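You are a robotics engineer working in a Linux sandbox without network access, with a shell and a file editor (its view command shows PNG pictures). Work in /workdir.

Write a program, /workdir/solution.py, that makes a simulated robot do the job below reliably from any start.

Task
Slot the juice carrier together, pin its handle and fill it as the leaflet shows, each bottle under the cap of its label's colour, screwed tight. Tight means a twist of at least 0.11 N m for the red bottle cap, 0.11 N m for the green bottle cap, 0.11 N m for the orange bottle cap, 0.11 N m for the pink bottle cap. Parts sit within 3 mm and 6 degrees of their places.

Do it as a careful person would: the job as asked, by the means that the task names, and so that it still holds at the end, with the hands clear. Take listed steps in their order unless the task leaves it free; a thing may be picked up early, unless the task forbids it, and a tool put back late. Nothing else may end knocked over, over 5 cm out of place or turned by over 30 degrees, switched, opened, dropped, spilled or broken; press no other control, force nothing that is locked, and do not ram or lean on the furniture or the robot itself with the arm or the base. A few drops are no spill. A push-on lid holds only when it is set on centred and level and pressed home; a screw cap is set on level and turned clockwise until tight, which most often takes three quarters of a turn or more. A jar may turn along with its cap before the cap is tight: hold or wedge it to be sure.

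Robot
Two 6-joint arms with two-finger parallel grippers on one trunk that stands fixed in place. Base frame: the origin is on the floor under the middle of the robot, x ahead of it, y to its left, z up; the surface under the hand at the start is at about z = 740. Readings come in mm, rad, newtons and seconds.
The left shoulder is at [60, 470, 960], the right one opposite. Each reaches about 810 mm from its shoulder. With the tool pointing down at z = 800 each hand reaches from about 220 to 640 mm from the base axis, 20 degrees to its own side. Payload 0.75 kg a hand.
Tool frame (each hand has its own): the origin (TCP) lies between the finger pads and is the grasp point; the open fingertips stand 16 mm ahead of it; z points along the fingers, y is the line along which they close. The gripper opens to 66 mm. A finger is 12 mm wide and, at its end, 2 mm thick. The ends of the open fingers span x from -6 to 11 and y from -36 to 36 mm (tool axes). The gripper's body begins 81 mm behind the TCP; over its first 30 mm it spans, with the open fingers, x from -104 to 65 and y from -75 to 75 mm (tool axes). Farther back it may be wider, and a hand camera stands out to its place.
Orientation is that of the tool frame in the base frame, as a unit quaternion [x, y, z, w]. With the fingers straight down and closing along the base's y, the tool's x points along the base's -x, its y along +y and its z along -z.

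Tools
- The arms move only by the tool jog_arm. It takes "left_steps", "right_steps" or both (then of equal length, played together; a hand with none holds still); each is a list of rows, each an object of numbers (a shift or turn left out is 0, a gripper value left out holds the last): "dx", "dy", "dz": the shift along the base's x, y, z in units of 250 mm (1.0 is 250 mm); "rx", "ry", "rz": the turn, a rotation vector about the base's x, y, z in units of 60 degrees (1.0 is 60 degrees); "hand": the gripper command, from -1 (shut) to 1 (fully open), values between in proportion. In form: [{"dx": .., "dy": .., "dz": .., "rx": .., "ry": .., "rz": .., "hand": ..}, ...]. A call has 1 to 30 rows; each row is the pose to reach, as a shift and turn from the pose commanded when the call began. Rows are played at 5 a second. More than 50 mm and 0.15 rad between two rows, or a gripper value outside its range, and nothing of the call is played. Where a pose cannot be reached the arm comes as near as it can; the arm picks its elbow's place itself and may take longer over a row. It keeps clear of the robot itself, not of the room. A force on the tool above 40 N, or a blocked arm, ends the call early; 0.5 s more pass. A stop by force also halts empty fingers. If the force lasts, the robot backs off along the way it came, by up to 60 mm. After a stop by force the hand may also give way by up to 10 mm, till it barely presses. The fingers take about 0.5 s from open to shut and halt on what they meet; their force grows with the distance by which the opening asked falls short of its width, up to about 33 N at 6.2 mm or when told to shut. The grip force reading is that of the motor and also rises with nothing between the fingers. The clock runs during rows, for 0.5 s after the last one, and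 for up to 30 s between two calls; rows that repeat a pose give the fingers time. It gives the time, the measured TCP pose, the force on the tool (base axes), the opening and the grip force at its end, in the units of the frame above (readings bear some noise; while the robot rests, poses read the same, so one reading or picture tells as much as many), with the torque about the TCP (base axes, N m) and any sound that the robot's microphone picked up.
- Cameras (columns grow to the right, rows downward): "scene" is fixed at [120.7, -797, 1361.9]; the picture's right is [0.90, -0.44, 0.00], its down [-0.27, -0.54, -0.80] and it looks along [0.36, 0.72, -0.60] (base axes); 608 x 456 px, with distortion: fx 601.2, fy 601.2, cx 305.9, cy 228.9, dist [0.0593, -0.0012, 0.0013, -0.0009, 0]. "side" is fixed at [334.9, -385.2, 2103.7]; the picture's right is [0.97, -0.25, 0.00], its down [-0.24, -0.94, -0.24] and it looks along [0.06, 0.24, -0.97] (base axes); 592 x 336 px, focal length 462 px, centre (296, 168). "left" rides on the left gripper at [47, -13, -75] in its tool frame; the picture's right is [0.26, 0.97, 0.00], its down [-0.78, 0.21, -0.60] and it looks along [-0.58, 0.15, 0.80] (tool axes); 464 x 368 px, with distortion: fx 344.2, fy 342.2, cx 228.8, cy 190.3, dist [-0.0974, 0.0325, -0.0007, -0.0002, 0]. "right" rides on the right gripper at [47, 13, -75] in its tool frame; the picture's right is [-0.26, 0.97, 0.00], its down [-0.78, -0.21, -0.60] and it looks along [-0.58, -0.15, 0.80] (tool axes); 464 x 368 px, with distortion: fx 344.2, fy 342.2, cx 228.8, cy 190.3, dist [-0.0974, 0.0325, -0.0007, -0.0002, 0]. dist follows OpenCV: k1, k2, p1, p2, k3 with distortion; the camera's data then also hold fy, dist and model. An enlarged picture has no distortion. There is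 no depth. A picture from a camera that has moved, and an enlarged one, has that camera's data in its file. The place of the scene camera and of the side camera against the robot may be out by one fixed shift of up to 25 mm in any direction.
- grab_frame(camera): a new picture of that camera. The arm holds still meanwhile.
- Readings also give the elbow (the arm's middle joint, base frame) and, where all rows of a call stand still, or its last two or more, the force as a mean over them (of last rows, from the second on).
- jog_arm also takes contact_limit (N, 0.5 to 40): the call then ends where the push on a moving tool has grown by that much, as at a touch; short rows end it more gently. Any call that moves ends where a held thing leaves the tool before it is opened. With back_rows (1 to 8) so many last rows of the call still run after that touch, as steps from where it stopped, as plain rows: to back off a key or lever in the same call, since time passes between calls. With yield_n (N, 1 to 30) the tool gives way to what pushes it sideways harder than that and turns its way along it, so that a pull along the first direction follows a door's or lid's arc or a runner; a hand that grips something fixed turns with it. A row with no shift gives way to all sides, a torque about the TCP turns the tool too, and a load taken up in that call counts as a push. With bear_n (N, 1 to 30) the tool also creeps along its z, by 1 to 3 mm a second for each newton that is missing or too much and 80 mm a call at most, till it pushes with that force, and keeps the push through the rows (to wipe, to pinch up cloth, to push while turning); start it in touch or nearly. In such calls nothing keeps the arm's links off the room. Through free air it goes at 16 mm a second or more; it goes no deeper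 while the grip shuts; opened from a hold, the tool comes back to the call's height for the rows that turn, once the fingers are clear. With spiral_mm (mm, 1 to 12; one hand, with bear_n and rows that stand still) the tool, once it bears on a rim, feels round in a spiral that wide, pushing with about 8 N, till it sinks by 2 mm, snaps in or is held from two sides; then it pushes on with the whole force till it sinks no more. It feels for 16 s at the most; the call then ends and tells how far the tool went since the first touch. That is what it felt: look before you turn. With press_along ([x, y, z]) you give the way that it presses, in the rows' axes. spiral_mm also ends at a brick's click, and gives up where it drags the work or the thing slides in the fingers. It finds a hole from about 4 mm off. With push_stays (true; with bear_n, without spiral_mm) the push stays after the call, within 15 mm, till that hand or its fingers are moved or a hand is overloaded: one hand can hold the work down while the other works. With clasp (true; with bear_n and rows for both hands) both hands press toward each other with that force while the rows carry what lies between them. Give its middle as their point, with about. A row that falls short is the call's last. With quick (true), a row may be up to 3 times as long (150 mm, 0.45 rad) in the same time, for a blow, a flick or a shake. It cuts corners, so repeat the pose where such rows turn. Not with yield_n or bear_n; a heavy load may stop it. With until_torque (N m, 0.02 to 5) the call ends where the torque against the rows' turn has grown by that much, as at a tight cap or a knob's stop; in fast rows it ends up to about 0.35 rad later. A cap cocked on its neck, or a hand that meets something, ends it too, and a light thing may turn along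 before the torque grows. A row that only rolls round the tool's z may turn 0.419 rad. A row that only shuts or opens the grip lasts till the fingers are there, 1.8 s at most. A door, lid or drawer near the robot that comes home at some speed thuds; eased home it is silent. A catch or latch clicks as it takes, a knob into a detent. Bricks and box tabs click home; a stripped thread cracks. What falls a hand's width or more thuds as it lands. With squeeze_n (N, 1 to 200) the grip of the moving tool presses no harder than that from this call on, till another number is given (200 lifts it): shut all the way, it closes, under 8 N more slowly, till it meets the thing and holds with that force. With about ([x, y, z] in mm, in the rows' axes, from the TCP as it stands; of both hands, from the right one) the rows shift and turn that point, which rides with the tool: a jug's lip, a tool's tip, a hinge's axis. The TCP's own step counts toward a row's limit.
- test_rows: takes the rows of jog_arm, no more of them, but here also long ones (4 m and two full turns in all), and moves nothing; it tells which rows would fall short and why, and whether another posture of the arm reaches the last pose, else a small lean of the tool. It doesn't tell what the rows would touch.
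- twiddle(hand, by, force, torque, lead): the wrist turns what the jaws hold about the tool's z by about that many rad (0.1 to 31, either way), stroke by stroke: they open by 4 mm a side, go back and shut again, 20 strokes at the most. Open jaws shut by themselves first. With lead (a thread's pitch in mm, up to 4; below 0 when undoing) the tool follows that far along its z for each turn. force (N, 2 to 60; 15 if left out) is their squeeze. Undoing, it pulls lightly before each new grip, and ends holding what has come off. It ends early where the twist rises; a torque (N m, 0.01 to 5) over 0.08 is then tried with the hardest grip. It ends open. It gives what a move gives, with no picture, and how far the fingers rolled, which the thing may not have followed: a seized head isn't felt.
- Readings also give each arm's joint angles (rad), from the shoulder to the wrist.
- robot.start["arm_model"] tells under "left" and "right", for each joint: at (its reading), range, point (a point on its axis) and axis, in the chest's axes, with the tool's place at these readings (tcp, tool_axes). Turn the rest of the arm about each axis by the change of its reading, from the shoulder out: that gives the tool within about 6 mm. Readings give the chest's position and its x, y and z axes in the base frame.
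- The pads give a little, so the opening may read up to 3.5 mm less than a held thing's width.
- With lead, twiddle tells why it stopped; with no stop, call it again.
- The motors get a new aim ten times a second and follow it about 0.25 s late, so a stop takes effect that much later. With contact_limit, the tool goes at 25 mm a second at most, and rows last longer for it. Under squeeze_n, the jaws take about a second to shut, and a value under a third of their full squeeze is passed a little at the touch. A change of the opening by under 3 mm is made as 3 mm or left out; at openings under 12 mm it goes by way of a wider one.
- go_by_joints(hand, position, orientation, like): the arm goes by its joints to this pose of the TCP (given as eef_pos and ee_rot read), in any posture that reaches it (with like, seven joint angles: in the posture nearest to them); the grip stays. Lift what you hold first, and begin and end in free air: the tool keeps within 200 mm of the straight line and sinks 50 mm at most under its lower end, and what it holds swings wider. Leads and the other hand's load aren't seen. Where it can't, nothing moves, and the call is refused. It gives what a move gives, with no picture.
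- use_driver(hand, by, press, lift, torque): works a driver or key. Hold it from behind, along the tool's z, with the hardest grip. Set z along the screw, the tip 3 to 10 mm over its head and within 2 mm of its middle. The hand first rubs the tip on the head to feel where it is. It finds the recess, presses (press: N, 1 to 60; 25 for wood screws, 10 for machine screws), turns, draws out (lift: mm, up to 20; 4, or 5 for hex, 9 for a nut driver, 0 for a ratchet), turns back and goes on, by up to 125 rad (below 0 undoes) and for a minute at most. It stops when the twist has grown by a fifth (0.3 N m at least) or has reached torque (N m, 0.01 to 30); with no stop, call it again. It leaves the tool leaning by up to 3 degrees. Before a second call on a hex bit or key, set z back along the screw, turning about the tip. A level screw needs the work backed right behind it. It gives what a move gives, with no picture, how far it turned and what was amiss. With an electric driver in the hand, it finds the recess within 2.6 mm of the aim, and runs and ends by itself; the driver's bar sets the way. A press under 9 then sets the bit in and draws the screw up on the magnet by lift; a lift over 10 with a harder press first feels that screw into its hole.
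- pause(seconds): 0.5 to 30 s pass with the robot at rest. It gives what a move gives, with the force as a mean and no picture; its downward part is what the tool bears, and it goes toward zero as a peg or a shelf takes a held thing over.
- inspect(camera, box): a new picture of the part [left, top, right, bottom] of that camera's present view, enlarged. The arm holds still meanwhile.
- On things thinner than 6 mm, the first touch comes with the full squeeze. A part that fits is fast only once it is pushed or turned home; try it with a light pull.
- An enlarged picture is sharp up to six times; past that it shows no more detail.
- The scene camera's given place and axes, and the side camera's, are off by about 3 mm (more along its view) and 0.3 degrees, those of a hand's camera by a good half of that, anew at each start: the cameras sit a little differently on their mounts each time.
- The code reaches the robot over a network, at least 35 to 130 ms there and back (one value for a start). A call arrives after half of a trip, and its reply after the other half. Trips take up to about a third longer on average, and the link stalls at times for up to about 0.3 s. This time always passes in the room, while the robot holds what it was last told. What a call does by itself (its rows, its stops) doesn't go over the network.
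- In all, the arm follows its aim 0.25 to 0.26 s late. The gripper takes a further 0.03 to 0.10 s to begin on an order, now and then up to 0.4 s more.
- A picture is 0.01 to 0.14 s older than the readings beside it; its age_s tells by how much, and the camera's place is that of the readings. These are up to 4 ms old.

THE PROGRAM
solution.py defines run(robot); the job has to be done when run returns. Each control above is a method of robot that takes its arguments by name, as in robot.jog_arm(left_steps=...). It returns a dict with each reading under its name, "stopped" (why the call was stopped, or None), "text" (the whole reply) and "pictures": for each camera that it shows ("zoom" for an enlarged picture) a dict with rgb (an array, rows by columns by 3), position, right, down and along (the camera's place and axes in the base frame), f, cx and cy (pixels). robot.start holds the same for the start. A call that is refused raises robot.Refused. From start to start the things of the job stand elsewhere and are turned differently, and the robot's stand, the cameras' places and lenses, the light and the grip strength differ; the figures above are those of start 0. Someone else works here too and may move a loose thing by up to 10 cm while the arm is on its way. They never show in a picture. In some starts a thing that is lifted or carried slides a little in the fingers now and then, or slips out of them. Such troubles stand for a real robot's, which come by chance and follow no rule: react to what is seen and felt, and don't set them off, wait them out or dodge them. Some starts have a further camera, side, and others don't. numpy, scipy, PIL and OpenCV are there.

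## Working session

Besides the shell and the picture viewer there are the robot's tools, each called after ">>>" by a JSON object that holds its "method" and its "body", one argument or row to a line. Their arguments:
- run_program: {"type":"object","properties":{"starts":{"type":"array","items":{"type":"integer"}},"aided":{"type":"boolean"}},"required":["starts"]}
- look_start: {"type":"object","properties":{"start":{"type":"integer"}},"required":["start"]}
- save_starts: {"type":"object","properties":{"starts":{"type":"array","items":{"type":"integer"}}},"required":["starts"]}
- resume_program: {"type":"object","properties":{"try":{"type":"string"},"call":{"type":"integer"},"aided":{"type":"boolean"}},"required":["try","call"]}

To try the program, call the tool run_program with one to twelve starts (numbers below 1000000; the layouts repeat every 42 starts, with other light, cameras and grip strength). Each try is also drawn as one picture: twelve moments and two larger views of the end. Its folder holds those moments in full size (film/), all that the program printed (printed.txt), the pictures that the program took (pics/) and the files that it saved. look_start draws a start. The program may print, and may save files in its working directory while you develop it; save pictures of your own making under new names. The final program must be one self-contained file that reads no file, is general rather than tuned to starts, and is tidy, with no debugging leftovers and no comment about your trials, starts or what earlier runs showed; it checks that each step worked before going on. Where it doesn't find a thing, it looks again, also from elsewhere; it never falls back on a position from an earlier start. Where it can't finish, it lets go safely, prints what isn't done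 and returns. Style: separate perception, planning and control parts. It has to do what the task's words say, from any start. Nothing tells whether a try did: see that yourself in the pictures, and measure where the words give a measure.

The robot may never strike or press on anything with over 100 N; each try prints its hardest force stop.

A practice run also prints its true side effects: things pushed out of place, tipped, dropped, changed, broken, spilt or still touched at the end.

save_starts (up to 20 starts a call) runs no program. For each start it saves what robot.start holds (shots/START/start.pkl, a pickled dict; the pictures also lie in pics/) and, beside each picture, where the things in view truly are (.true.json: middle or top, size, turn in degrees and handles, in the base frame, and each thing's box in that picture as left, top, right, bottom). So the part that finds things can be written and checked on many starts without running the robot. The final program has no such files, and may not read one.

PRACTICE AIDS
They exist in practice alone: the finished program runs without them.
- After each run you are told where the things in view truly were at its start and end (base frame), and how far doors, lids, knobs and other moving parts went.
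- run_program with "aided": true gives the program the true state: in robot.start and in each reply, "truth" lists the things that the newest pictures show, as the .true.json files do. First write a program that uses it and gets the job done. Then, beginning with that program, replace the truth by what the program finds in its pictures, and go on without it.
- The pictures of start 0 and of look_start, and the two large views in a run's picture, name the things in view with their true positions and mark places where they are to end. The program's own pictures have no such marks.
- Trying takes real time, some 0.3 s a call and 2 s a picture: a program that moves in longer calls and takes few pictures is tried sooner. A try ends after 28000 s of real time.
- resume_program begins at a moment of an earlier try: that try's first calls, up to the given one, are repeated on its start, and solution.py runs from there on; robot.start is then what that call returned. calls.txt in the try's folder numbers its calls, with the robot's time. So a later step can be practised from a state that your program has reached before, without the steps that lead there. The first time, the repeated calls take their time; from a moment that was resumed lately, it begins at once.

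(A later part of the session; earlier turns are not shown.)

View /workdir/v/a.jpg

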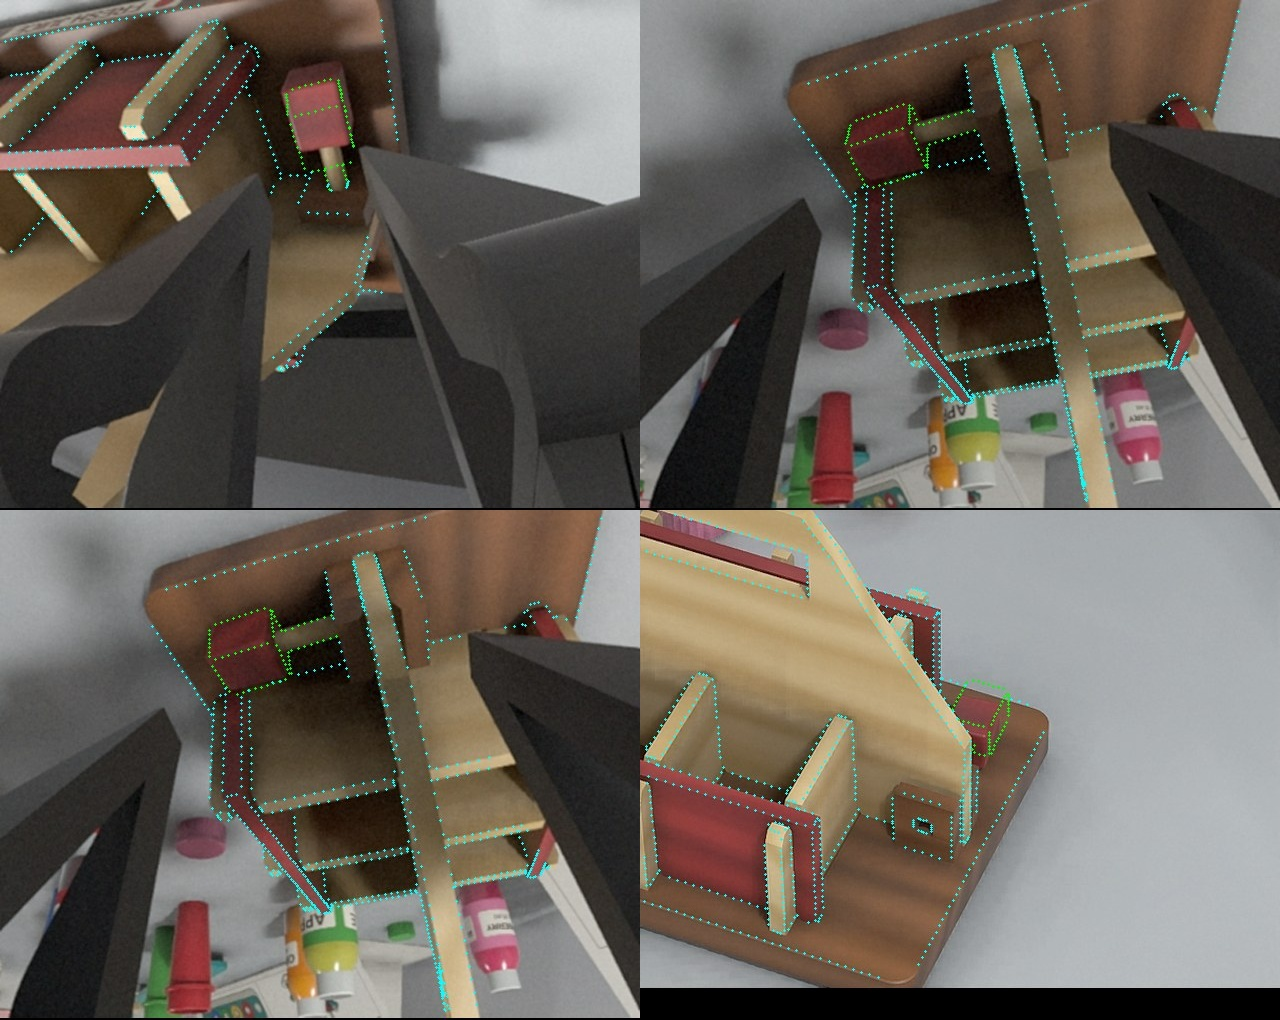

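```bash
cd /workdir; cat src/e_plan.py | sed -n 420,748p
```

```text
def top_grip(tilt, flip):
    """The lower corners of the fingertips on a cap's top."""
    return grip_at((4, 0, CAP_TOP + 6 * np.sin(tilt * DEG)), tilt, flip, 0)


def rocked(grip, angle):
    """A grip on a cap's top with its left fingertip raised and its right one lowered."""
    return shift(0, 0, CAP_TOP) @ spin(X * angle) @ shift(0, 0, -CAP_TOP) @ grip


def plan_strokes(scene, chains, bottle, cap):
    """The grips and the clockwise sweep with which a cap is best screwed down in its cell, or None."""
    step = 5 * DEG
    yaws = np.arange(72) * -step
    frames = np.array([flat(*bottle.T[:2, 3], yaw, bottle.T[2, 3] + CAP_DOWN) for yaw in yaws])
    fixed, loose = scene.fixed([bottle, cap]), solids(scene.loose([bottle, cap]))
    best = None
    for side, tilt, flip in itertools.product(chains, (16, 22, 28, 34), (0, 1)):
        tools = frames @ rim_grip(tilt, flip)
        costs = np.maximum(risk(chains[side], tools, RIM_OPENING, fixed, loose),
                           chains[side].strain(tools @ shift(0, 0, -APPROACH)))
        rolls = chains[side].solve(tools)[:, 5]
        for length in range(4, 15):
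            windows = (np.arange(72)[:, None] + np.arange(length + 1)) % 72
            total = costs[windows].max(1) + 12 / length + (tilt / 35) ** 2 + .2 * flip
            total[~(np.ptp(rolls[windows], axis=1) < 2.5)] = np.inf
            if total.min() < (best.cost if best else np.inf):
                best = Stroke(total.min(), side, rim_grip(tilt, flip), top_grip(tilt, flip), yaws[total.argmin()],
                              length * step)
    return best


# ------------------------------------------------------------------------ where to work

def job_cost(scene, chains, sites, options):
    """For each site, the least cost of a job; an option is (side, tool poses against the carrier, cost)."""
    best = np.full(len(sites), np.inf)
    corners = np.vstack([hull.corners for hull in PALM])
    walls = [thing.hulls()[0] for thing in scene.all('stand', 'leaflet')]
    hand, strangers = gripper(40), solids(scene.all('stranger'))
    for side, tools, cost in sorted(options, key=lambda option: option[2]):
        rows = np.flatnonzero(best > cost + .05)
        costs = cost + chains[side].strain(sites[rows, None] @ tools).max(1)
        rows, costs = rows[costs < best[rows]], costs[costs < best[rows]]
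        points = np.vstack([apply(T, corners) for T in tools]) @ sites[rows, :3, :3].swapaxes(1, 2)
        room = np.min([wall.distance(points + sites[rows, None, :3, 3]).min(1) for wall in walls], 0)
        room = np.minimum(room, 2 + 3 * clearance(hand, sites[rows, None] @ tools, strangers, 12).min(1))
        best[rows] = np.minimum(best[rows], costs + np.where(room > 4, 2 * np.exp(-room / 8), np.inf))
    return best


def board_options(scene, chains, board, place):
    holds, costs = grips(board.kind)
    berth = berth_for(board.kind, np.eye(4), place)
    options = []
    for side, chain in chains.items():
        picks = pick_costs(scene, chain, board, holds)[0].min(0) + costs
        options += [(side, berth.goals[0] @ turn @ berth.offsets[[0, -1]] @ holds[g], picks[g] - picks.min())
                    for g in np.argsort(picks)[:10] if np.isfinite(picks[g]) for turn in likenesses(board.kind)]
    return options


def fetching(scene, chains, side, thing):
    """Cost of getting a thing into one hand, to which the other one may have to pass it."""
    grip = PIN_GRIP if thing.kind == 'pin' else grips(thing.kind)[0][6]
    tools = pick_path(thing.T @ likenesses(thing.kind) @ grip)
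    if not thing.loose or np.isfinite(chains[side].strain(tools).max(0)).any():
        return 0.0
    return .8 if plan_parking(scene, chains, thing, [side], grip=grip, count=1) else 3.0


def path_options(paths, _, costs):
    return [(side, path, cost - costs.min()) for side in SIDES for path, cost in zip(paths, costs)]


def pin_options(scene, chains, place):
    """The three jobs at a pin: starting it, squeezing it home, and rolling it square."""
    berth = berth_for('pin', np.eye(4), place)
    jobs = [[(side, berth.goals[0] @ berth.offsets[[0, -1]] @ PIN_GRIP,
              min(fetching(scene, chains, side, pin) for pin in scene.pins_left())) for side in SIDES]]
    return jobs + [path_options(*squeeze_paths(place)), path_options(*square_paths(place))]


def cell_options(scene, chains, colour):
    """The job at a cell: the ends of a stroke on its cap."""
    options = []
    for side in chains:
        handed = sum(fetching(scene, chains, side, scene.first(kind, colour)) for kind in ROUND)
        for tilt, flip in itertools.product((22, 34), (0, 1)):
            ends = [CELLS[colour] @ flat(0, 0, yaw * DEG, CAP_SET + up) @ rim_grip(tilt, flip)
                    for yaw, up in ((-24, 0), (24, 0), (0, 60))]
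            options.append((side, np.array(ends), handed + (tilt - 22) / 25 + .2 * flip))
    return options


def jobs_ahead(scene, chains):
    """What is left to do at the carrier, in groups of jobs that are done at one site."""
    boards, groups = scene.all(*BOARDS), []
    if boards:
        things, jobs = [thing for thing in scene.things if not thing.loose], []
        for board, (_, place) in zip(boards, BOARD_PLACES[-len(boards):]):
            if board not in scene.cargo:
                jobs.append(board_options(scene.only(things), chains, board, place))
            things.remove(board)
        groups.append(jobs)
    groups += [pin_options(scene, chains, place) for place in PIN_PLACES[len(scene.pinned):]]
    filling = [cell_options(scene, chains, colour) for colour in CELLS]
    return groups + [filling + [path_options(*square_paths(place)) for place in PIN_PLACES]]


def footprint(margin):
    return [block((-102 - margin, 102 + margin), (-68 - margin, 68 + margin), (0, 60), 12)]


def site_room(scene, sites):
    """Distance of the carrier at each site from the things that have to stay and from the table's edges."""
    corners = footprint(0)[0].corners @ sites[..., :3, :3].swapaxes(-1, -2) + sites[..., None, :3, 3]
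    edges = np.minimum(corners[..., 0].min(-1) - scene.front, scene.left - corners[..., 1].max(-1))
    return np.minimum(edges, clearance(footprint(0), sites, solids(scene.all('rack', 'leaflet', 'stranger')), 30))


def crowding(scene, sites, margin):
    """For each loose thing, at which sites it would be in the way."""
    return {thing: clearance(footprint(0), sites, thing.hulls(), 80) < (margin if thing.kind == 'bottle' else 10)
            for thing in scene.loose()}


def trapped(scene, chains, site):
    """The loose things that would be hard to take beside the finished carrier at a site."""
    bare = scene.only(scene.all('rack', 'leaflet', 'stranger', 'stand'))
    beside = scene.only(bare.things + [Thing('carrier', site)])
    near = [thing for thing in scene.loose() if clearance(footprint(0), site, thing.hulls(), 90) < 90
            or min(np.linalg.norm((thing.T[:3, 3] - chain.shoulder)[:2]) for chain in chains.values()) > 650]
    return [thing for thing in near if ease(beside, chains, thing) > ease(bare, chains, thing) + 1.2]


def rank_sites(scene, chains, now, later, margin, leave=False, count=8):
    """Some sites for the carrier, the best first; the present one is among them unless it has to be left.

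    The jobs of now have to be within reach.  Each group of later jobs had better be, or it costs another move.
    """
    here = scene.carrier.T
    places = grid((scene.front + 75, 560), (-260, 200), 16, yaw_of(here) + np.arange(24) * 15 * DEG)
    sites = np.array([flat(*place) for place in places])
    sites = np.concatenate([[here], sites[site_room(scene, sites) > 13]])
    costs = np.zeros(len(sites))
    for options in now:
        costs += job_cost(scene, chains, sites, options)
        sites, costs = sites[np.isfinite(costs)], costs[np.isfinite(costs)]
    for group in later:
        extra = np.minimum(sum(job_cost(scene, chains, sites, options) for options in group), 99)
        costs += np.minimum(extra - extra.min(initial=.6 * len(group)), 1.5)
    shifts = np.linalg.norm(sites[:, :3, 3] - here[:3, 3], axis=1)
    turns = np.abs(wrap(np.arctan2(sites[:, 1, 0], sites[:, 0, 0]) - yaw_of(here)))
    moves = 1.3 + shifts / 250 + turns / 1.5 + .7 * sum(crowding(scene, sites, margin).values())
    costs += np.where(shifts + turns > 1e-6, moves, 0)
    ranking = []
    for k in np.argsort(costs):
        if len(ranking) < count and not any(alike(sites[k], site, 30, 20) for site, _ in ranking + [(here, 0)] * leave):
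            ranking.append((sites[k], costs[k]))
    stuck = {thing: .7 if np.isfinite(ease(scene, chains, thing)) else 5 for thing in scene.loose()}
    ranking.sort(key=lambda entry: entry[1] + sum(stuck[thing] for thing in trapped(scene, chains, entry[0])))
    return [site for site, _ in ranking]


Drag = collections.namedtuple('Drag', 'cost side grip opening sites blockers sweeps')


def carrier_grips(scene):
    """Grips on the handle once that is in, or else on a fork: poses against the carrier, costs, and opening."""
    if scene.all('handle'):
        options = list(itertools.product((-FORK_X, FORK_X), range(4), (0, 20, 35, 48), (0, 1)))
        holds = np.array([grip_at((x, 0, FORK_TOP - 11), tilt, flip, 9, k * np.pi / 2) for x, k, tilt, flip in options])
        costs, width = np.array([(tilt / 50) ** 2 + .2 * (k % 2) + .15 * flip for _, k, tilt, flip in options]), 38
    else:
        holds, costs = grips('handle')
        holds, costs = np.concatenate(HANDLE_PLACE @ likenesses('handle')[:, None] @ holds), np.tile(costs, 2)
        width = 20
    room = clearance(gripper(width), pick_path(scene.carrier.T @ holds)[:4], solids([scene.carrier] + scene.cargo))
    return holds[room.min(0) > 1], costs[room.min(0) > 1], width


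def drag_ways(here, site):
    """Ways over the table from one site to another, each as poses at most 12 mm and 6 degrees apart."""
    start = np.r_[here[:2, 3], yaw_of(here)]
    change = np.r_[site[:2, 3] - here[:2, 3], wrap(yaw_of(site) - yaw_of(here))]
    detours = [(0, 0)] + [(r * np.cos(a), r * np.sin(a)) for r in (35, 70) for a in np.arange(8) * np.pi / 4]
    for (first, last), detour in itertools.product(((.5, .5), (0, 0), (1, 1), (.2, .8)), detours):
        vias = [start + np.r_[change[:2] * share + detour, change[2] * turned]
                for share, turned in ((first, .5 * (first == .5)), (last, 1 - .5 * (first == .5)))]
        corners = [start] + vias + [start + change]
        legs = [np.linspace(a, b, int(np.ceil(np.abs((b - a) / [9, 9, .1]).max())) + 1)[1:]
                for a, b in zip(corners, corners[1:])]
        yield np.array([flat(*place) for place in np.vstack([[start]] + legs)])


def plan_drag(scene, chains, site, margin):
    """A drag of the carrier to a site, or as far towards it as one grip goes; None where there is no way."""
    holds, hold_costs, width = carrier_grips(scene)
    ways = []
    for sites in drag_ways(scene.carrier.T, site):
        room = site_room(scene, sites)
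        if (room > np.minimum(room[0] - 1 + np.arange(len(sites)), 9)).all():
            passing, ending = crowding(scene, sites, 14), crowding(scene, site, margin)
            blockers = [thing for thing in passing if passing[thing].any() or ending[thing]]
            ways.append((len(sites) / 25 + .7 * len(blockers), sites, blockers))
    best = None
    fixed, loose = scene.fixed([scene.carrier] + scene.cargo), scene.loose()
    for way_cost, sites, blockers in sorted(ways, key=lambda way: way[0])[:4 * bool(len(holds))]:
        rest = [thing for thing in loose if thing not in blockers]
        for side, chain in chains.items():
            tools = sites[:, None] @ holds
            costs = risk(chain, tools, width, fixed, solids(rest))
            costs[0] = risk(chain, pick_path(tools[0]), width, fixed, solids(rest)).max(0)
            costs[1:][~(np.abs(np.diff(chain.solve(tools), axis=0)).max(-1) < .5)] = np.inf
            undone = 1 - np.arange(len(sites)) / max(len(sites) - 1, 1)
            costs = np.maximum.accumulate(costs) + hold_costs + way_cost + (2 * (undone > 0) + 6 * undone)[:, None]
            costs[:min(4, len(sites) - 1)] = np.inf
            end, g = np.unravel_index(costs.argmin(), costs.shape)
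            if costs[end, g] < (best.cost if best else np.inf):
                sweeps = [(width, pick_path(tools[0, g])), (width, tools[:end + 1, g])]
                best = Drag(costs[end, g], side, holds[g], width, sites[:end + 1], blockers + in_the_way(sweeps, rest), sweeps)
    return best


# ------------------------------------------------------------------------ routes and viewpoints

def raised(chain, q, height):
    """Joints along a straight way of the tool upward, and towards the shoulder if need be."""
    T = chain.tool(q)
    inward = unit((chain.shoulder - T[:3, 3]) * [1, 1, 0])
    shares = np.linspace(0, 1, height // 36 + 2)
    for back in (0, 20, 45, 80):
        tools = np.array([shift(share * (Z * height + inward * back)) @ T for share in shares])
        if np.isfinite(chain.strain(tools[-1])) and np.abs(chain.solve(tools) - q).max() < 1.2:
            return list(chain.solve(tools))
    return [q, q - [0, height / np.linalg.norm((T[:3, 3] - chain.shoulder)[:2]), 0, 0, 0, 0]]


def joint_line(chain, a, b, step):
    """Joint angles from a (left out) to b, with the tool moving by about a step or less between them."""
    sweep = np.abs(b - a) @ [450, 450, 400, 150, 200, 100]
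    tools = [chain.tool(q) for q in np.linspace(a, b, int(sweep / 150) + 2)]
    longest = max(max(gap(A, B), 260 * np.linalg.norm(untwist(inv(A) @ B)[3:])) for A, B in zip(tools, tools[1:]))
    return np.linspace(a, b, int(longest * (len(tools) - 1) / step) + 2)[1:]


def plan_route(chain, start, end, parts, obstacles, rest):
    """Corners, in joint angles, of a way that keeps the solids of the hand clear; None if there is none."""
    lifts = [(0, 0), (30, 30), (70, 0), (0, 70), (70, 70), (130, 50), (50, 130), (130, 130), (200, 120), (120, 200)]
    ways = [(a, [], b) for a, b in lifts]
    ways += [(h, raised(chain, (start + end) / 2, 2 * h)[-1:], h) for h in (50, 110)]
    ways += [(h, [rest], h) for h in (0, 70, 150)]
    best, best_slack = None, -12
    for up, vias, down in ways:
        corners = [start]
        for q in raised(chain, start, up) + vias + raised(chain, end, down)[::-1]:
            if np.abs(q - corners[-1]).max() > 1e-6:
                corners.append(q)
        line = [start] + [q for a, b in zip(corners, corners[1:]) for q in joint_line(chain, a, b, 14)]
        poses = np.array([chain.tool(q) for q in line])
        room = np.minimum(clearance(parts, poses, obstacles, 22), height_of(parts, poses))
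        travel = np.r_[0, np.cumsum(np.linalg.norm(np.diff(poses[:, :3, 3], axis=0), axis=1))]
        need = np.minimum(np.minimum(room[0] + .15 * travel, room[-1] + .15 * (travel[-1] - travel)) - 1.5, 20)
        slack = (room - need).min()
        if slack >= 0:
            return corners[1:]
        if slack > best_slack and room.min() > min(room[0], room[-1], 5) - 2:
            best, best_slack = corners[1:], slack
    return best


def viewpoints(chain, target, distances, obstacles):
    """Tool poses, well within reach and clear of things, from which the hand's camera sees a point; their strain."""
    outward = np.arctan2(*(target - chain.shoulder)[1::-1])
    poses = np.array([chain.looking_at(target, outward + azimuth * DEG, tilt * DEG, distance, roll * DEG)
                      for azimuth in range(-100, 101, 20) for tilt in (-30, -12, 6, 24, 42)
                      for distance in distances for roll in (-45, 0, 45)])
    poses = poses[(chain.strain(poses) < .9) & (height_of(gripper(66), poses) > 45)]
    poses = poses[clearance(gripper(66), poses, obstacles, 35) >= 35]
    return poses, chain.strain(poses)


def plan_view(chain, target, points, radius, obstacles, sights=()):
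    """The tool pose from which most of the points are seen, across the lines of sight that there are already."""
    poses, strain = viewpoints(chain, target, max(3.2 * radius, 200) * np.array([1, 1.35, 1.8]), obstacles)
    eyes = (poses @ chain.mount)[:, :3, 3]
    near = [hull for hull in obstacles if 0 < hull.distance(target) < 450]
    worth = np.exp(-.4 * strain) * np.linalg.norm(eyes - target, axis=1) ** -.4
    for sight in sights:
        worth *= .25 + np.linalg.norm(np.cross(unit(target - eyes), sight), axis=1)
    best, best_worth = None, 0
    for k in np.argsort(-worth)[:120]:
        if worth[k] > best_worth:
            seen = worth[k] * np.mean(~hidden(points, eyes[k], near)) ** 1.5
            if seen > best_worth:
                best, best_worth = poses[k], seen
    return best


def plan_calibration(chain, target, count):
    """Joint angles, as unlike each other as can be, from which the hand's camera sees a point from well above."""
    poses, _ = viewpoints(chain, target, (290, 360, 430), [])
    poses = poses[(height_of(gripper(66), poses) > 185) & (poses[:, 0, 3] < 560)]
    joints, chosen = chain.solve(poses), []
    apart = -np.linalg.norm(joints - joints.mean(0), axis=1)
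    while len(chosen) < min(count, len(joints)):
        chosen.append(joints[apart.argmax()])
        apart = np.min([np.linalg.norm((joints - q) * [2, 2, 1.5, 1, 1, .5], axis=1) for q in chosen], 0)
    return chosen


def takers_of(scene, chains, thing, berth):
    """The arms that reach a berth."""
    holds = (berth.holds or grips(thing.kind))[0]
    tools = (berth.goals[0] @ berth.offsets[[0, -1], None] @ likenesses(thing.kind))[:, :, None] @ holds
    costs = {side: risk(chain, tools, THICKNESS[thing.kind], scene.fixed([thing]), []).max(0).min()
             for side, chain in chains.items()}
    return [side for side in chains if costs[side] < min(costs.values()) + 1]


def plan_rest(chain, eyes):
    """Joint angles of the folded arm that least hide the table from the fixed cameras."""
    points = np.c_[grid((250, 600), (-350, 300), 50)[:, :2], np.full(8 * 14, TABLE + 20)]
    postures = [np.array([waist, -.75, 2.26, 0, 1.41, 0]) for waist in (.4, 0, .8, -.5, 1.2, -1)]
    covered = [sum(hidden(points, eye, arm_solids(chain, q, 66)).sum() for eye in eyes) + 2 * k
               for k, q in enumerate(postures)]
    return postures[np.argmin(covered)]
```

```bash
cd /workdir; cat src/c_vision.py
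```

```text
from b_models import *
# ======================================================================== perception: pictures


def spread(mm, degrees):
    """Expected error of a pose, per axis of a twist."""
    return np.r_[np.broadcast_to(mm, 3), np.broadcast_to(degrees, 3) * DEG]


def hidden(points, eye, hulls):
    """Which points have a solid between them and the eye."""
    out = np.zeros(len(points), bool)
    sights = eye - points
    lengths = np.linalg.norm(sights, axis=1)
    for hull in hulls:
        offset = hull.centre - points
        along = np.clip((offset * sights).sum(1) / lengths, 0, lengths)
        near = np.flatnonzero(~out & ((offset ** 2).sum(1) - along ** 2 < hull.radius ** 2))
        if len(near):
            depth = -(points[near] @ hull.planes[:, :3].T + hull.planes[:, 3] + .2)
            rate = sights[near] @ hull.planes[:, :3].T
            t = depth / np.where(np.abs(rate) < 1e-9, 1e-9, rate)
            entering = rate <= -1e-9
            out[near] = np.where(entering, t, 0).max(1).clip(0) < np.where(entering, 1, t).min(1).clip(None, 1)
    return out


# Colours after white balance: range of hue (degrees), of saturation, and of value against the table's.
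COLOURS = [('red', (-7, 9), (.2, 1), (.1, 9)), ('pink', (-40, -8), (.2, 1), (.3, 9)),
           ('orange', (20, 34), (.56, 1), (.4, 9)), ('orange', (17, 29), (.3, 1), (1.06, 9)),
           ('green', (50, 135), (.2, 1), (.2, 9)), ('brown', (13, 26), (.2, .6), (.15, 1.1)),
           ('wood', (27, 42), (.18, .54), (.2, 9)), ('plain', (-999, 999), (-1, .16), (.55, 9)),
           ('vivid', (-999, 999), (.3, 1), (.25, 9))]


class View:
    """One picture, the pose of its camera, and the solids of the robot in front of it."""

    def __init__(self, picture, camera, joints=None):
        self.camera, self.joints, self.white, self.posture = camera, joints, None, {}
        self.rgb = np.ascontiguousarray(picture['rgb'][..., :3])
        self.size = np.array(self.rgb.shape[1::-1])
        self.f = np.array([picture['f'], picture.get('fy') or picture['f']])
        self.c = np.array([picture['cx'], picture['cy']]) - .5
        self.dist = np.zeros(5) if picture.get('dist') is None else np.array(picture['dist'], float)
        U, _, V = np.linalg.svd(np.c_[picture['right'], picture['down'], picture['along']])
        self.given = self.T = pose(U @ V, picture['position'])
        self.blockers = []
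        self.doubt = spread(.3, .1)
        self.image = cv2.GaussianBlur(np.log(self.rgb.astype(np.float32) + 20), (0, 0), .6)
        self._directions, self._hsv, self._colours = None, None, {}

    def project(self, points):
        """Pixels of points given in the camera's frame."""
        u = points[..., :2] / np.maximum(points[..., 2:], 1e-3)
        k1, k2, p1, p2, k3 = self.dist
        x, y = u[..., :1].clip(-2, 2), u[..., 1:].clip(-2, 2)
        r = np.minimum(x * x + y * y, 1.5)
        skew = np.concatenate([2 * p1 * x * y + p2 * (r + 2 * x * x), p1 * (r + 2 * y * y) + 2 * p2 * x * y], -1)
        return (u * (1 + r * (k1 + r * (k2 + r * k3))) + skew) * self.f + self.c

    def pixels(self, points):
        return self.project(apply(inv(self.T), points))

    def inside(self, pixels, border=3):
        return ((pixels > border) & (pixels < self.size - 1 - border)).all(-1)

    def scale(self, point):
        """Pixels per mm at a point."""
        return self.f[0] / max(apply(inv(self.T), point)[2], 20)

    def sees(self, points, others=()):
        local = apply(inv(self.T), points)
        ok = self.inside(self.project(local)) & (local[:, 2] > 5)
        ok[ok] = ~hidden(points[ok], self.T[:3, 3], list(others) + self.blockers)
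        return ok

    def marks(self, shape, T, others=()):
        """The marks of a shape, in its own frame, that the picture should show."""
        eye = apply(inv(T), self.T[:3, 3])
        marks = shape.marks(eye)
        sight = unit(eye - marks[:, :3])
        marks = marks[np.maximum((sight * marks[:, 6:9]).sum(1), (sight * marks[:, 9:12]).sum(1)) > 0]
        marks = marks[~hidden(marks[:, :3], eye, shape.hulls)]
        return marks[self.sees(apply(T, marks[:, :3]), others)]

    def normals(self, marks, T):
        """Pixels of marks and the picture's directions across them; T leads into the camera's frame."""
        points = apply(T, marks[:, :3])
        pixels = self.project(points)
        along = unit(self.project(points + .1 * marks[:, 3:6] @ T[:3, :3].T) - pixels)
        return pixels, along[:, ::-1] * [-1, 1]

    def edges_near(self, pixels, normals, radius):
        """Offsets and trust of the four strongest edges across each mark."""
        t = np.arange(-radius - 1, radius + 1.01, .5)
        profile = 0
        for aside in (-1.5, 0, 1.5):
            grid = (pixels + aside * normals[:, ::-1] * [-1, 1])[:, None] + t[:, None] * normals[:, None]
            profile = profile + cv2.remap(self.image, grid.astype(np.float32), None, cv2.INTER_LINEAR,
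                                          borderMode=cv2.BORDER_REPLICATE) / 3
        change = profile[:, 2:] - profile[:, :-2]
        grey = change.mean(2)
        g = np.sqrt(grey ** 2 + 4 * ((change - grey[..., None]) ** 2).mean(2))
        before, here, after = g[:, :-2], g[:, 1:-1], g[:, 2:]
        peak = (here > before) & (here >= after)
        offset = np.where(peak, t[2:-2] + .25 * (before - after) / np.minimum(before - 2 * here + after, -1e-9), 0)
        best = np.argsort(-here * peak, 1)[:, :4]
        strength = np.take_along_axis(here * peak, best, 1)
        trust = strength ** 2 / (strength ** 2 + .04 ** 2) * np.sqrt(strength / (strength[:, :1] + 1e-6))
        return np.take_along_axis(offset, best, 1), trust

    def blocked(self):
        """Mask of the pixels that the robot covers."""
        mask = np.zeros(self.rgb.shape[:2], np.uint8)
        for hull in self.blockers:
            points = apply(inv(self.T), hull.points)
            points = points[(points[:, 2] > 5) & (np.abs(points[:, :2]).max(1) < 4 * points[:, 2])]
            if len(points) > 2:
                outline = cv2.convexHull(self.project(points).clip(-9999, 9999).astype(np.int32))
                cv2.fillConvexPoly(mask, outline, 1)
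        return cv2.dilate(mask, np.ones((11, 11))) > 0

    def balance(self):
        """The colour of the grey table in this picture."""
        if self.white is None:
            high, low = self.rgb.max(2), self.rgb.min(2)
            grey = (high - low < .25 * high) & (high > .6 * np.percentile(high, 80))
            self.white = np.median(self.rgb[grey], 0) if grey.any() else np.full(3, 128)
        return self.white

    def colour(self, name, points):
        """How well the picture has a colour at each of the points, from 0 to 1."""
        if self._hsv is None:
            rgb = cv2.GaussianBlur(self.rgb.astype(np.float32), (0, 0), .8) / self.balance()
            hue, saturation, value = cv2.split(cv2.cvtColor(np.float32(rgb), cv2.COLOR_RGB2HSV))
            self._hsv = np.float16([wrap(hue - 90, 360) + 90, saturation * value / (value + .1), value])
        if name not in self._colours:
            fits = [[(np.minimum(channel - low, high - channel) / soft + .5).clip(0, 1)
                     for channel, (low, high), soft in zip(np.float32(self._hsv), ranges, (4, .08, .15))]
                    for colour, *ranges in COLOURS if colour == name]
            self._colours[name] = np.uint8(255 * np.min(fits, 1).max(0) + .5)
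        return sample(self._colours[name], self.pixels(points)) / 255

    def directions(self, blur):
        """For eight directions, how near each pixel is to an edge that faces that way."""
        if self._directions is None:
            gx, gy = (cv2.Sobel(self.image, cv2.CV_32F, dx, 1 - dx, scale=1 / 8) for dx in (1, 0))

            def product(a, b):
                return 4 * (a * b).mean(2) - 3 * a.mean(2) * b.mean(2)

            xx, yy, xy = product(gx, gx), product(gy, gy), product(gx, gy)
            cosine, sine = np.array([xx - yy, 2 * xy]) / (xx + yy + .03 ** 2)
            self._directions = [np.uint8(255 * (cosine * np.cos(a) + sine * np.sin(a)).clip(0, 1) ** 2 + .5)
                                for a in np.arange(8) * np.pi / 4]
        blocked, kernel = self.blocked(), np.ones((2 * int(blur / 2) + 1,) * 2)
        maps = np.array([cv2.GaussianBlur(np.float32(cv2.dilate(m, kernel)), (0, 0), blur) for m in self._directions])
        maps -= maps[:, ~blocked].mean() if not blocked.all() else 0
        maps[:, blocked] = 0
        return maps


def sample(image, pixels, layer=None):
    """Values of a map at pixels, nought outside it."""
    height, width = image.shape[-2:]
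    x, y = np.moveaxis(np.rint(pixels.clip(-1, 9999)).astype(int), -1, 0)
    inside = (x >= 0) & (y >= 0) & (x < width) & (y < height)
    index = (y.clip(0, height - 1), x.clip(0, width - 1))
    return inside * image[index if layer is None else (layer,) + index]


def seek(views, shape, T, axes, others=(), pivot=np.zeros(3)):
    """The pose whose edges the pictures bear out best; axes holds the values to try per axis of a twist."""
    offsets = np.array(list(itertools.product(*[np.atleast_1d(a) for a in axes])), float)
    turns = Rotation.from_rotvec(offsets[:, 3:]).as_matrix()
    step = max([np.diff(a).min() for a in axes[:3] if np.size(a) > 1] + [1.0])
    score = np.zeros(len(offsets))
    for view in views:
        marks = view.marks(shape, T, others)
        if len(marks) < 8:
            continue
        marks = marks[::len(marks) // 150 + 1]
        into = inv(view.T) @ T
        normals = view.normals(marks, into)[1]
        layers = np.rint(np.arctan2(normals[:, 1], normals[:, 0]) / (np.pi / 8)).astype(int) % 8
        maps = view.directions(np.clip(.5 * step * view.scale(T[:3, 3]), 1, 8))
        for rows in np.array_split(np.arange(len(offsets)), len(offsets) // 2000 + 1):
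            points = (marks[:, :3] - pivot) @ turns[rows].transpose(0, 2, 1) + offsets[rows, None, :3] + pivot
            score[rows] += sample(maps, view.project(apply(into, points)), layers) @ marks[:, 12]
    return T @ shift(pivot) @ twist(offsets[score.argmax()]) @ shift(-pivot)


def steps(reach, step):
    count = int(np.ceil(reach / step))
    return np.arange(-count, count + 1) * step


class Fit:
    """One shape to be fitted: its pose, how far that may be out, and how well it then matches."""

    def __init__(self, shape, T, doubt, seen_by=None):
        self.shape, self.T, self.doubt, self.seen_by = shape, T, doubt, seen_by
        self.match, self.count, self.covariance = 0.0, 0, np.diag(doubt ** 2)


def align(views, fits, others=(), reach=3.0):
    """Moves shapes and cameras, each within its doubt, till the edges match; reach is in mm."""
    doubts = np.concatenate([item.doubt for item in fits + views])
    starts = [item.T for item in fits + views]
    x = np.zeros(len(doubts))
    for share in (1, .6, .35, .2, .1):
        solids = [[h.moved(fit.T) for h in fit.shape.hulls] for fit in fits]
        pairs = []
        for (i, fit), (j, view) in itertools.product(enumerate(fits), enumerate(views, len(fits))):
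            if fit.seen_by is None or view in fit.seen_by:
                rest = [h for k, hulls in enumerate(solids) if k != i for h in hulls]
                marks = view.marks(fit.shape, fit.T, rest + list(others))
                if len(marks):
                    pixels, normals = view.normals(marks, inv(view.T) @ fit.T)
                    scale = view.scale(apply(fit.T, marks[:, :3].mean(0)))
                    radius = np.ceil(np.clip(reach * share * scale, max(2, .5 * scale), 30))
                    pairs.append((i, j, marks, pixels, normals, radius, scale,
                                  *view.edges_near(pixels, normals, radius)))
        for _ in range(3):
            H, b = np.eye(len(x)), -x
            matched = np.zeros((len(fits), 2))
            for i, j, marks, pixels, normals, radius, scale, offsets, trust in pairs:
                fit, view = fits[i], views[j - len(fits)]
                T = inv(view.T) @ fit.T
                points = apply(T, marks[:, :3])
                misses = offsets - ((view.project(points) - pixels) * normals).sum(1, keepdims=True)
                belief = trust * np.exp(-.5 * (misses / (radius / 3)) ** 2)
                belief /= belief.sum(1, keepdims=True) + .1
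                weight = belief.sum(1)
                miss = (belief * misses).sum(1) / (weight + 1e-9)
                matched[i] += (weight > .5) @ marks[:, 12], marks[:, 12].sum()
                weight = weight * marks[:, 12] / (1.2 ** 2 + (.5 * scale) ** 2)
                g = normals * view.f
                g = np.c_[g, -(g * points[:, :2]).sum(1) / points[:, 2]] / points[:, 2:]
                own = g @ T[:3, :3]
                index = np.r_[6 * i:6 * i + 6, 6 * j:6 * j + 6]
                J = np.c_[own, np.cross(marks[:, :3], own), -g, -np.cross(points, g)] * doubts[index]
                H[np.ix_(index, index)] += J.T @ (J * weight[:, None])
                b[index] += J.T @ (weight * miss)
            x = x + np.linalg.solve(H, b)
            for item, start, change in zip(fits + views, starts, (x * doubts).reshape(-1, 6)):
                item.T = start @ twist(change)
    covariance = np.linalg.inv(H) * np.outer(doubts, doubts)
    for i, fit in enumerate(fits):
        fit.count = matched[i, 1]
        fit.match = matched[i, 0] / max(fit.count, 10)
        fit.covariance = covariance[6 * i:6 * i + 6, 6 * i:6 * i + 6]
    for view, start in zip(views, starts[len(fits):]):
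        view.T = start


class Calibration:
    """Errors of the arms and true places of the cameras, found from sightings of the carrier's floor."""

    ARM_DOUBT = np.r_[.02, .008, .008, .045, .03, .045, spread([5, 5, 3], [.3, .3, .01]), spread(1.3, .2)]
    FIXED_DOUBT = spread(15, .35)

    def __init__(self):
        self.reset()

    def reset(self):
        self.errors = {side: np.zeros(18) for side in SIDES}
        self.chains = dict(NOMINAL)
        self.place, self.sightings = None, []       # the floor's x, y and yaw

    def forget(self, camera):
        self.sightings = [sighting for sighting in self.sightings if sighting[0] != camera]

    def camera_pose(self, camera, given, joints):
        """Where a camera truly is: a fixed one from its given pose, a hand's from the arm's joints."""
        if camera not in SIDES:
            return given @ twist(self.errors.setdefault(camera, np.zeros(6)))
        return self.chains[camera].tool(joints) @ self.chains[camera].mount

    def count(self, camera):
        return sum(sighting[0] == camera for sighting in self.sightings)

    def add(self, view, fit):
        """Notes a free fit of the floor."""
        noise = spread(.35, .12) if view.camera in SIDES else spread(.2, .05)
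        root = np.linalg.cholesky(np.linalg.inv(fit.covariance + np.diag(noise ** 2))).T
        self.sightings.append((view.camera, view.given, view.joints, inv(view.T) @ fit.T, root))

    def solve(self, rounds=4):
        """Robust least squares; returns how far each sighting is from agreeing, in sigmas."""
        cameras = list(self.errors)
        starts = dict(zip(cameras, np.cumsum([0] + [len(self.errors[c]) for c in cameras])))
        prior = np.concatenate([self.ARM_DOUBT if c in SIDES else self.FIXED_DOUBT for c in cameras])
        size = len(prior) + 3
        for _ in range(rounds):
            H, b, misses = np.eye(size) * 1e-5, np.zeros(size), []
            H[:len(prior), :len(prior)] += np.diag(prior ** -2)
            b[:len(prior)] = -np.concatenate([self.errors[c] for c in cameras]) / prior ** 2
            for camera, given, joints, seen, root in self.sightings:
                C, P = self.camera_pose(camera, given, joints), flat(*self.place)
                motions = motions_of(C, P[:3, 3])
                if camera in SIDES:
                    chain = self.chains[camera]
                    motions = np.vstack([chain.jacobian(joints, P[:3, 3]).T, motions_of(chain.foot, P[:3, 3]), motions])
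                J = np.zeros((size, 6))
                J[starts[camera]:][:len(motions)] = motions
                J[-3:] = -np.eye(6)[[0, 1, 5]]
                J = root @ (J.reshape(-1, 3) @ P[:3, :3]).reshape(size, 6).T
                miss = root @ untwist(inv(P) @ C @ seen)
                misses.append(np.linalg.norm(miss) / 6 ** .5)
                weight = 1 / (1 + (misses[-1] / 3) ** 2)
                H += weight * J.T @ J
                b -= weight * J.T @ miss
            change = np.linalg.solve(H, b)
            for c in cameras:
                self.errors[c] = self.errors[c] + change[starts[c]:][:len(self.errors[c])]
            self.chains.update({side: Chain(side, self.errors[side]) for side in SIDES})
            self.place = self.place + change[-3:]
        return np.array(misses)


def motions_of(frame, point):
    """How a point and its axes move under each of the six twists of a frame that carries it."""
    axes = frame[:3, :3].T
    return np.block([[axes, 0 * axes], [np.cross(axes, point - frame[:3, 3]), axes]])
```

```bash
cd /workdir; cat src/d_find.py
```

```text
from c_vision import *
# ======================================================================== perception: finding things

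WORK_AREA = ((170, 820), (-600, 420))
# The least share of its edges that a thing has to show.
MATCH = {'floor': .72, 'cross': .65, 'side': .65, 'handle': .65, 'pin': .55, 'bottle': .5, 'cap': .5}


def grid(xs, ys, step, yaws=(0,)):
    """Places (x, y, yaw) all over a rectangle."""
    axes = [np.arange(low, high + .01, step) for low, high in (xs, ys)]
    return np.stack(np.meshgrid(*axes, yaws, indexing='ij'), -1).reshape(-1, 3)


def around(T, reach):
    return [(centre - reach, centre + reach) for centre in T[:2, 3]]


def mirrored(*points):
    return [(x * s, y * t, z) for x, y, z in points for s in (1, -1) for t in (1, -1)]


def both_sides(*points):
    return [(x, y * s, z) for x, y, z in points for s in (1, -1)]


def template(kind, colour=None):
    """Patches of (colour, weight, points) that tell a thing; round things face the camera with their x."""
    return {
        'floor': [('brown', 1, [(26, 0, DECK)] + mirrored((88, 54, DECK), (26, 54, DECK), (66, 25, DECK))),
                  ('brown', -1, mirrored((118, 30, DECK), (70, 86, DECK), (20, 86, DECK)))],
        'rack': [('red', .6, [(0, 34, 45)] + [(x, y, 52) for x in (-50, 0, 50) for y in (17, 51)]),
                 ('wood', .2, [(x, y, 60) for x in (-26, 26) for y in (-85, -51, -17)]),
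                 ('wood', .2, [(x, 85, z) for x, z in ((-50, 80), (50, 80), (0, 90), (0, 135))]),
                 ('red', -.5, [(x, y, 50) for x in (-85, 85) for y in (17, 51)])],
        'bottle': [(colour, 1, [(16, 0, 72), (19, 0, 63), (19, 0, 10)] + both_sides((10, 11, 72), (13, 13, 62))),
                   (colour, -.5, both_sides((0, 28, 30), (0, 28, 65)) + [(32, 0, 0)]),
                   ('vivid', -.7, [(0, 0, BOTTLE_TOP), (13, 0, 89)])],
        'cap': [(colour, 1, [(0, 0, CAP_TOP)] + mirrored((8, 8, CAP_TOP)) + [(15, 0, 6)]),
                (colour, -1.3, both_sides((0, 23, 8), (18, 18, 0), (-17, 17, CAP_TOP)) + [(-24, 0, CAP_TOP)])],
        'pin': [('red', 1, [(0, 0, 8)] + mirrored((3, 3, 10))),
                ('red', -1.3, both_sides((0, 18, 8), (14, 14, 0), (-14, 14, 16)) + [(-20, 0, 16)])],
        'shaft': [('wood', 1, [(x, 0, 8) for x in (24, 16, 20, 28, 32, 35)]),
                  ('wood', -1, both_sides((20, 8, 8), (30, 8, 8)))],
        'stranger': [('vivid', 1, [(0, 0, z) for z in (50, 10, 30, 70, 85)]),
                     ('vivid', -.3, both_sides((0, 32, 30), (0, 34, 70)))],
    }[kind]


def patch_points(places, points, eye=None):
    """Points of a patch at each of many places; given an eye, the patch faces it."""
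    x, y, yaw = places.T[:, :, None]
    if eye is not None:
        yaw = np.arctan2(eye[1] - y, eye[0] - x)
    u, v, z = np.array(points, float).T
    return np.stack(np.broadcast_arrays(x + u * np.cos(yaw) - v * np.sin(yaw),
                                        y + u * np.sin(yaw) + v * np.cos(yaw), TABLE + z), -1)


def votes(views, places, patches, others=(), facing=False, sceptic=.7):
    """How well the colours at each place bear a template out, over the views that show the place."""
    def colours(view, rows, colour, points):
        return view.colour(colour, patch_points(places[rows], points, view.T[:3, 3] if facing else None)).mean(1)

    everywhere, (colour, _, points) = np.arange(len(places)), patches[0]
    hints = sum(colours(view, everywhere, colour, points[:1]) for view in views)
    rows = np.flatnonzero(hints > min(1.2, .2 * len(views)))
    total, count = np.zeros(len(places)), np.full(len(places), sceptic)
    for view in views:
        first = patch_points(places[rows], points[:1], view.T[:3, 3] if facing else None)[:, 0]
        seen = rows[view.sees(first, others)]
        total[seen] += sum(weight * colours(view, seen, name, patch) for name, weight, patch in patches)
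        count[seen] += 1
    return total / count


def peaks(places, scores, least, apart, most):
    """The best places that lie apart from each other, with their scores."""
    found, scores = [], scores.copy()
    while len(found) < most and len(scores) and scores.max() > least:
        best = scores.argmax()
        found.append((places[best], scores[best]))
        scores[np.linalg.norm(places[:, :2] - places[best, :2], axis=1) < apart] = -1
    return found


def solids(things, but=()):
    return [hull for thing in things if thing not in but for hull in thing.hulls()]


def levelled(thing, T):
    """The pose of a thing that stands upright on what it stood on before."""
    return flat(*T[:2, 3], yaw_of(T), thing.T[2, 3])


def resting(thing, T):
    """The pose of a thing that was seen at rest; only a board can rest askew."""
    return T if thing.kind in BOARDS else levelled(thing, T)


def refine(views, thing, others, reach=4.0):
    """Fits a thing that stands on the table to the edges near it; returns how well it matches."""
    turns = 0 if thing.kind in ROUND else reach * 1.5
    fit = Fit(thing.shape, thing.T, spread([reach, reach, .5], [0, 0, turns]))
    align(views, [fit], others, reach)
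    thing.T = levelled(thing, fit.T)
    return fit.match


def best_fitting(views, candidates, others, least):
    """Refines each candidate and gives the one that matches best, or None."""
    matches = [refine(views, thing, others) for thing in candidates]
    return candidates[np.argmax(matches)] if matches and max(matches) > least else None


def nearest_views(views, point, others, count=8):
    """The views that show a point, the sharpest first."""
    return sorted((v for v in views if v.sees(point[None], others)[0]), key=lambda v: -v.scale(point))[:count]


def find_floor(views, area=WORK_AREA, yaws=np.arange(12) * 15 * DEG):
    """Rough pose of the floor by its colour, up to half a turn, or None."""
    places = grid(*area, 10, yaws)
    found = peaks(places, votes(views, places, template('floor'), sceptic=.2), .25, 100, 1)
    return flat(*found[0][0]) if found else None


def fit_floor(view, T):
    """The bare floor, near a pose, as one picture shows it to a camera that may be well out; or None."""
    shape, fits = SHAPES['floor'], []
    view.doubt = spread(0, 0)
    for rough in (False, True):
        if rough:
            T = find_floor([view], around(T, 110), yaw_of(T) + steps(.25, .08))
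            if T is None:
                break
            T = seek([view], shape, T, [steps(24, 4), steps(24, 4), 0, 0, 0, steps(.16, .04)])
        near = T
        for lean in (0, steps(.08, .04)):
            near = seek([view], shape, near, [steps(7.5, 1.5), steps(7.5, 1.5), steps(4, 4), 0, 0, steps(.03, .015)])
            near = seek([view], shape, near, [steps(4.5, 1.5), steps(4.5, 1.5), steps(8, 4), lean, lean, 0])
            fits.append(Fit(shape, near, spread(10, 3)))
            align([view], fits[-1:], reach=4)
            if fits[-1].match > .92:
                return fits[-1]
    return max((fit for fit in fits if fit.match > .6), key=lambda fit: fit.match, default=None)


def label_side(views, T, others):
    """Positive where the floor's bright label is on its -y face, negative where it is on the other."""
    total, count = 0.0, 1.0
    middle = [(x, -68.3, z) for x in np.arange(-24, 37, 4) for z in (5.5, 8, 10.5)]
    ends = [(x * s, -68.3, z) for x in (52, 62, 72, 82) for s in (-1, 1) for z in (5.5, 8, 10.5)]
    for way, face in ((1, T), (-1, T @ spin(Z * np.pi))):
        for view in views:
            centre = apply(face, middle).mean(0)
            height = -face[:3, 1] @ unit(view.T[:3, 3] - centre) * view.scale(centre) * DECK
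            patches = [p[view.sees(p, others)] for p in (apply(face, middle), apply(face, ends))]
            if height > 4 and min(map(len, patches)) > 10:
                label, wood = (np.median(sample(view.image[..., 1], view.pixels(p))) for p in patches)
                weight = min(height / 10, 1)
                total, count = total + weight * way * np.clip((label - wood) / .2 - 1, -1, 1), count + weight
    return total / count


def find_rack(views, others):
    """The rack and its boards in their order, or None."""
    loaded = SHAPES['rack']
    for kind, place in RACK_PLACES:
        loaded = loaded.plus(SHAPES[kind], place)
    places = grid(*WORK_AREA, 12, np.arange(24) * 15 * DEG)
    candidates = []
    for place, _ in peaks(places, votes(views, places, template('rack'), others), .25, 40, 3):
        views = nearest_views(views, np.r_[place[:2], TABLE + 60], others)
        T = seek(views, loaded, flat(*place), [steps(20, 4), steps(20, 4), 0, 0, 0, steps(.2, .04)], others)
        candidates.append(Thing('rack', T, shape=loaded))
    rack = best_fitting(views, candidates, others, .7)
    return rack and [Thing('rack', rack.T)] + [Thing(kind, rack.T @ place) for kind, place in RACK_PLACES]


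def find_leaflet(views, others):
    shape, candidates = SHAPES['leaflet'], []
    for y in (-200, -60, 80, 220):
        T = seek(views, shape, flat(690, y), [steps(150, 10), steps(80, 10), 0, 0, 0, steps(.15, .05)], others)
        T = seek(views, shape, T, [steps(12, 3), steps(12, 3), 0, 0, 0, steps(.04, .02)], others)
        candidates.append(Thing('leaflet', T))
    return best_fitting(views, candidates, others, .6)


def find_table(views, things):
    """The x of the table's front edge and the y of its left edge; where unseen, as far as things stand."""
    corners = np.vstack([apply(thing.T, thing.shape.corners) for thing in things if thing.kind != 'leaflet'])
    (front, _, _), (_, left, _), (x, y, _) = corners.min(0), corners.max(0), np.median(corners, 0)
    edges, others = [], solids(things)
    for axis, places in enumerate([grid((front - 200, front), (y, y), 4),
                                   grid((x, x), (left, left + 200), 4, [-np.pi / 2])]):
        bands = [patch_points(places, [(u, v, 0) for v in np.arange(-200, 201, 40)]) for u in (10, -10)]
        total, count = 0, 1.0
        for view in views:
            seen = np.all([view.sees(band.reshape(-1, 3), others).reshape(band.shape[:2]) for band in bands], 0)
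            inner, outer = (view.colour('plain', band) for band in bands)
            total, count = total + (seen * (inner - outer)).sum(1), count + seen.sum(1)
        score = np.convolve(total / count, np.ones(5) / 5, 'same')
        edges.append(places[score.argmax(), axis] if score.max() > .25 else (front, left)[axis])
    return edges


def find_pin(views, place, others):
    """The pin whose head lies at a place, turned the way that its shaft shows."""
    places = np.c_[np.tile(place[:2], (72, 1)), np.arange(72) * 5 * DEG]
    shaft = votes(views, places, template('shaft'), others)
    candidates = []
    for yaw in places[shaft.argmax(), 2] + np.arange(4) * np.pi / 2:
        T = flat(*place[:2], yaw, TABLE + 8)
        T = seek(views, SHAPES['pin'], T, [steps(4.5, 1.5), steps(4.5, 1.5), 0, 0, 0, steps(.3, .05)], others)
        candidates.append(Thing('pin', T))
    return best_fitting(views, candidates, others, 0)


def find_loose(views, kind, colour, others, area=WORK_AREA):
    """The likeliest bottle, cap or pin that stands on the table within an area, and how sure it is."""
    places = grid(*area, 4)
    scores = votes(views, places, template(kind, colour), others, True)
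    likely = np.flatnonzero(scores > .25)
    for hull in others:
        scores[likely[hull.distance(np.c_[places[likely, :2], np.full(len(likely), TABLE + 8)]) < 7]] = 0
    best = None, 0.0
    for place, score in peaks(places, scores, .25, 25, 3):
        near = nearest_views(views, np.r_[place[:2], TABLE + (70 if kind == 'bottle' else 12)], others, 6)
        thing = find_pin(near, place, others) if kind == 'pin' else Thing(kind, flat(*place), colour)
        sure = score * refine(near, thing, others) if thing and near else 0
        if sure > best[1]:
            best = thing, sure
    return best


def colour_at(views, thing, T, others, sceptic=.01):
    """How well the colours at a place bear a loose thing out."""
    return votes(views, np.r_[T[:2, 3], 0][None], template(thing.kind, thing.colour), others, True, sceptic)[0]


def shows_top(views, cap, T, others):
    """Whether the top of a cap at a pose has the cap's colour."""
    points = apply(T, ring(8, CAP_TOP))
    shares = [view.colour(cap.colour, points[seen]).mean() for view in views if (seen := view.sees(points, others)).any()]
    note('top colour', *shares)  #dbg
    return max(shares, default=1) > .25


def find_askew(views, board, others):
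    """Fits a board that has fallen back into the rack and stands higher at one end, or leans."""
    T = seek(views, board.shape, board.T, [steps(36, 4), steps(4, 4), steps(6, 3) + 4, steps(.2, .1), steps(.24, .06), 0],
             others)
    T = seek(views, board.shape, T, [steps(4, 2), steps(2, 2), steps(4, 2), steps(.08, .04), steps(.04, .02),
                                     steps(.03, .03)], others)
    fit = Fit(board.shape, T, spread(2.5, 2))
    align(views, [fit], others, 3)
    return fit


def locate(views, thing, others, reaches=(4.5, 16)):
    """Fits a thing near where it was last seen, seeking farther only while it matches badly."""
    leans = 1.2 if thing.kind in BOARDS or thing.kind in ROUND and not thing.loose else .3
    doubt = spread([3, 3, 1.2], [leans, leans if thing.kind in ROUND else .3, 0 if thing.kind in ROUND else 2])
    best = None
    for reach in reaches:
        T = thing.T
        for span in [span for span in (reach, 16, 4.5) if span <= reach][reach in (16, 4.5):]:
            step, turn = max(span / 14, min(span / 3, 3)), 0 if thing.kind in ROUND else min(span / 100, .7)
            turns = steps(turn, step / 90) if reach > 5 else 0
            T = seek(views, thing.shape, T, [steps(span, step), steps(span, step), 0, 0, 0, turns], others)
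        fit = Fit(thing.shape, T, doubt)
        align(views, [fit], others, 3)
        if best is None or fit.match > best.match + .04:
            best = fit
        if best.match > MATCH[thing.kind] + (.2 if thing.kind in BOARDS else .15):
            return best
    return max(best, find_askew(views, thing, others), key=lambda fit: fit.match) if thing.kind in BOARDS else best


def find_strangers(views, things):
    """Other upright things, which only have to be kept clear of."""
    places, others = grid(*WORK_AREA, 6), solids(things)
    points = np.c_[places[:, :2], np.full(len(places), TABLE + 12)]
    places = places[np.min([hull.distance(points) for hull in others], 0) > 30]
    scores = votes(views, places, template('stranger'), others, facing=True, sceptic=1.2)
    return [Thing('stranger', flat(*place)) for place, _ in peaks(places, scores, .62, 55, 8)]
```

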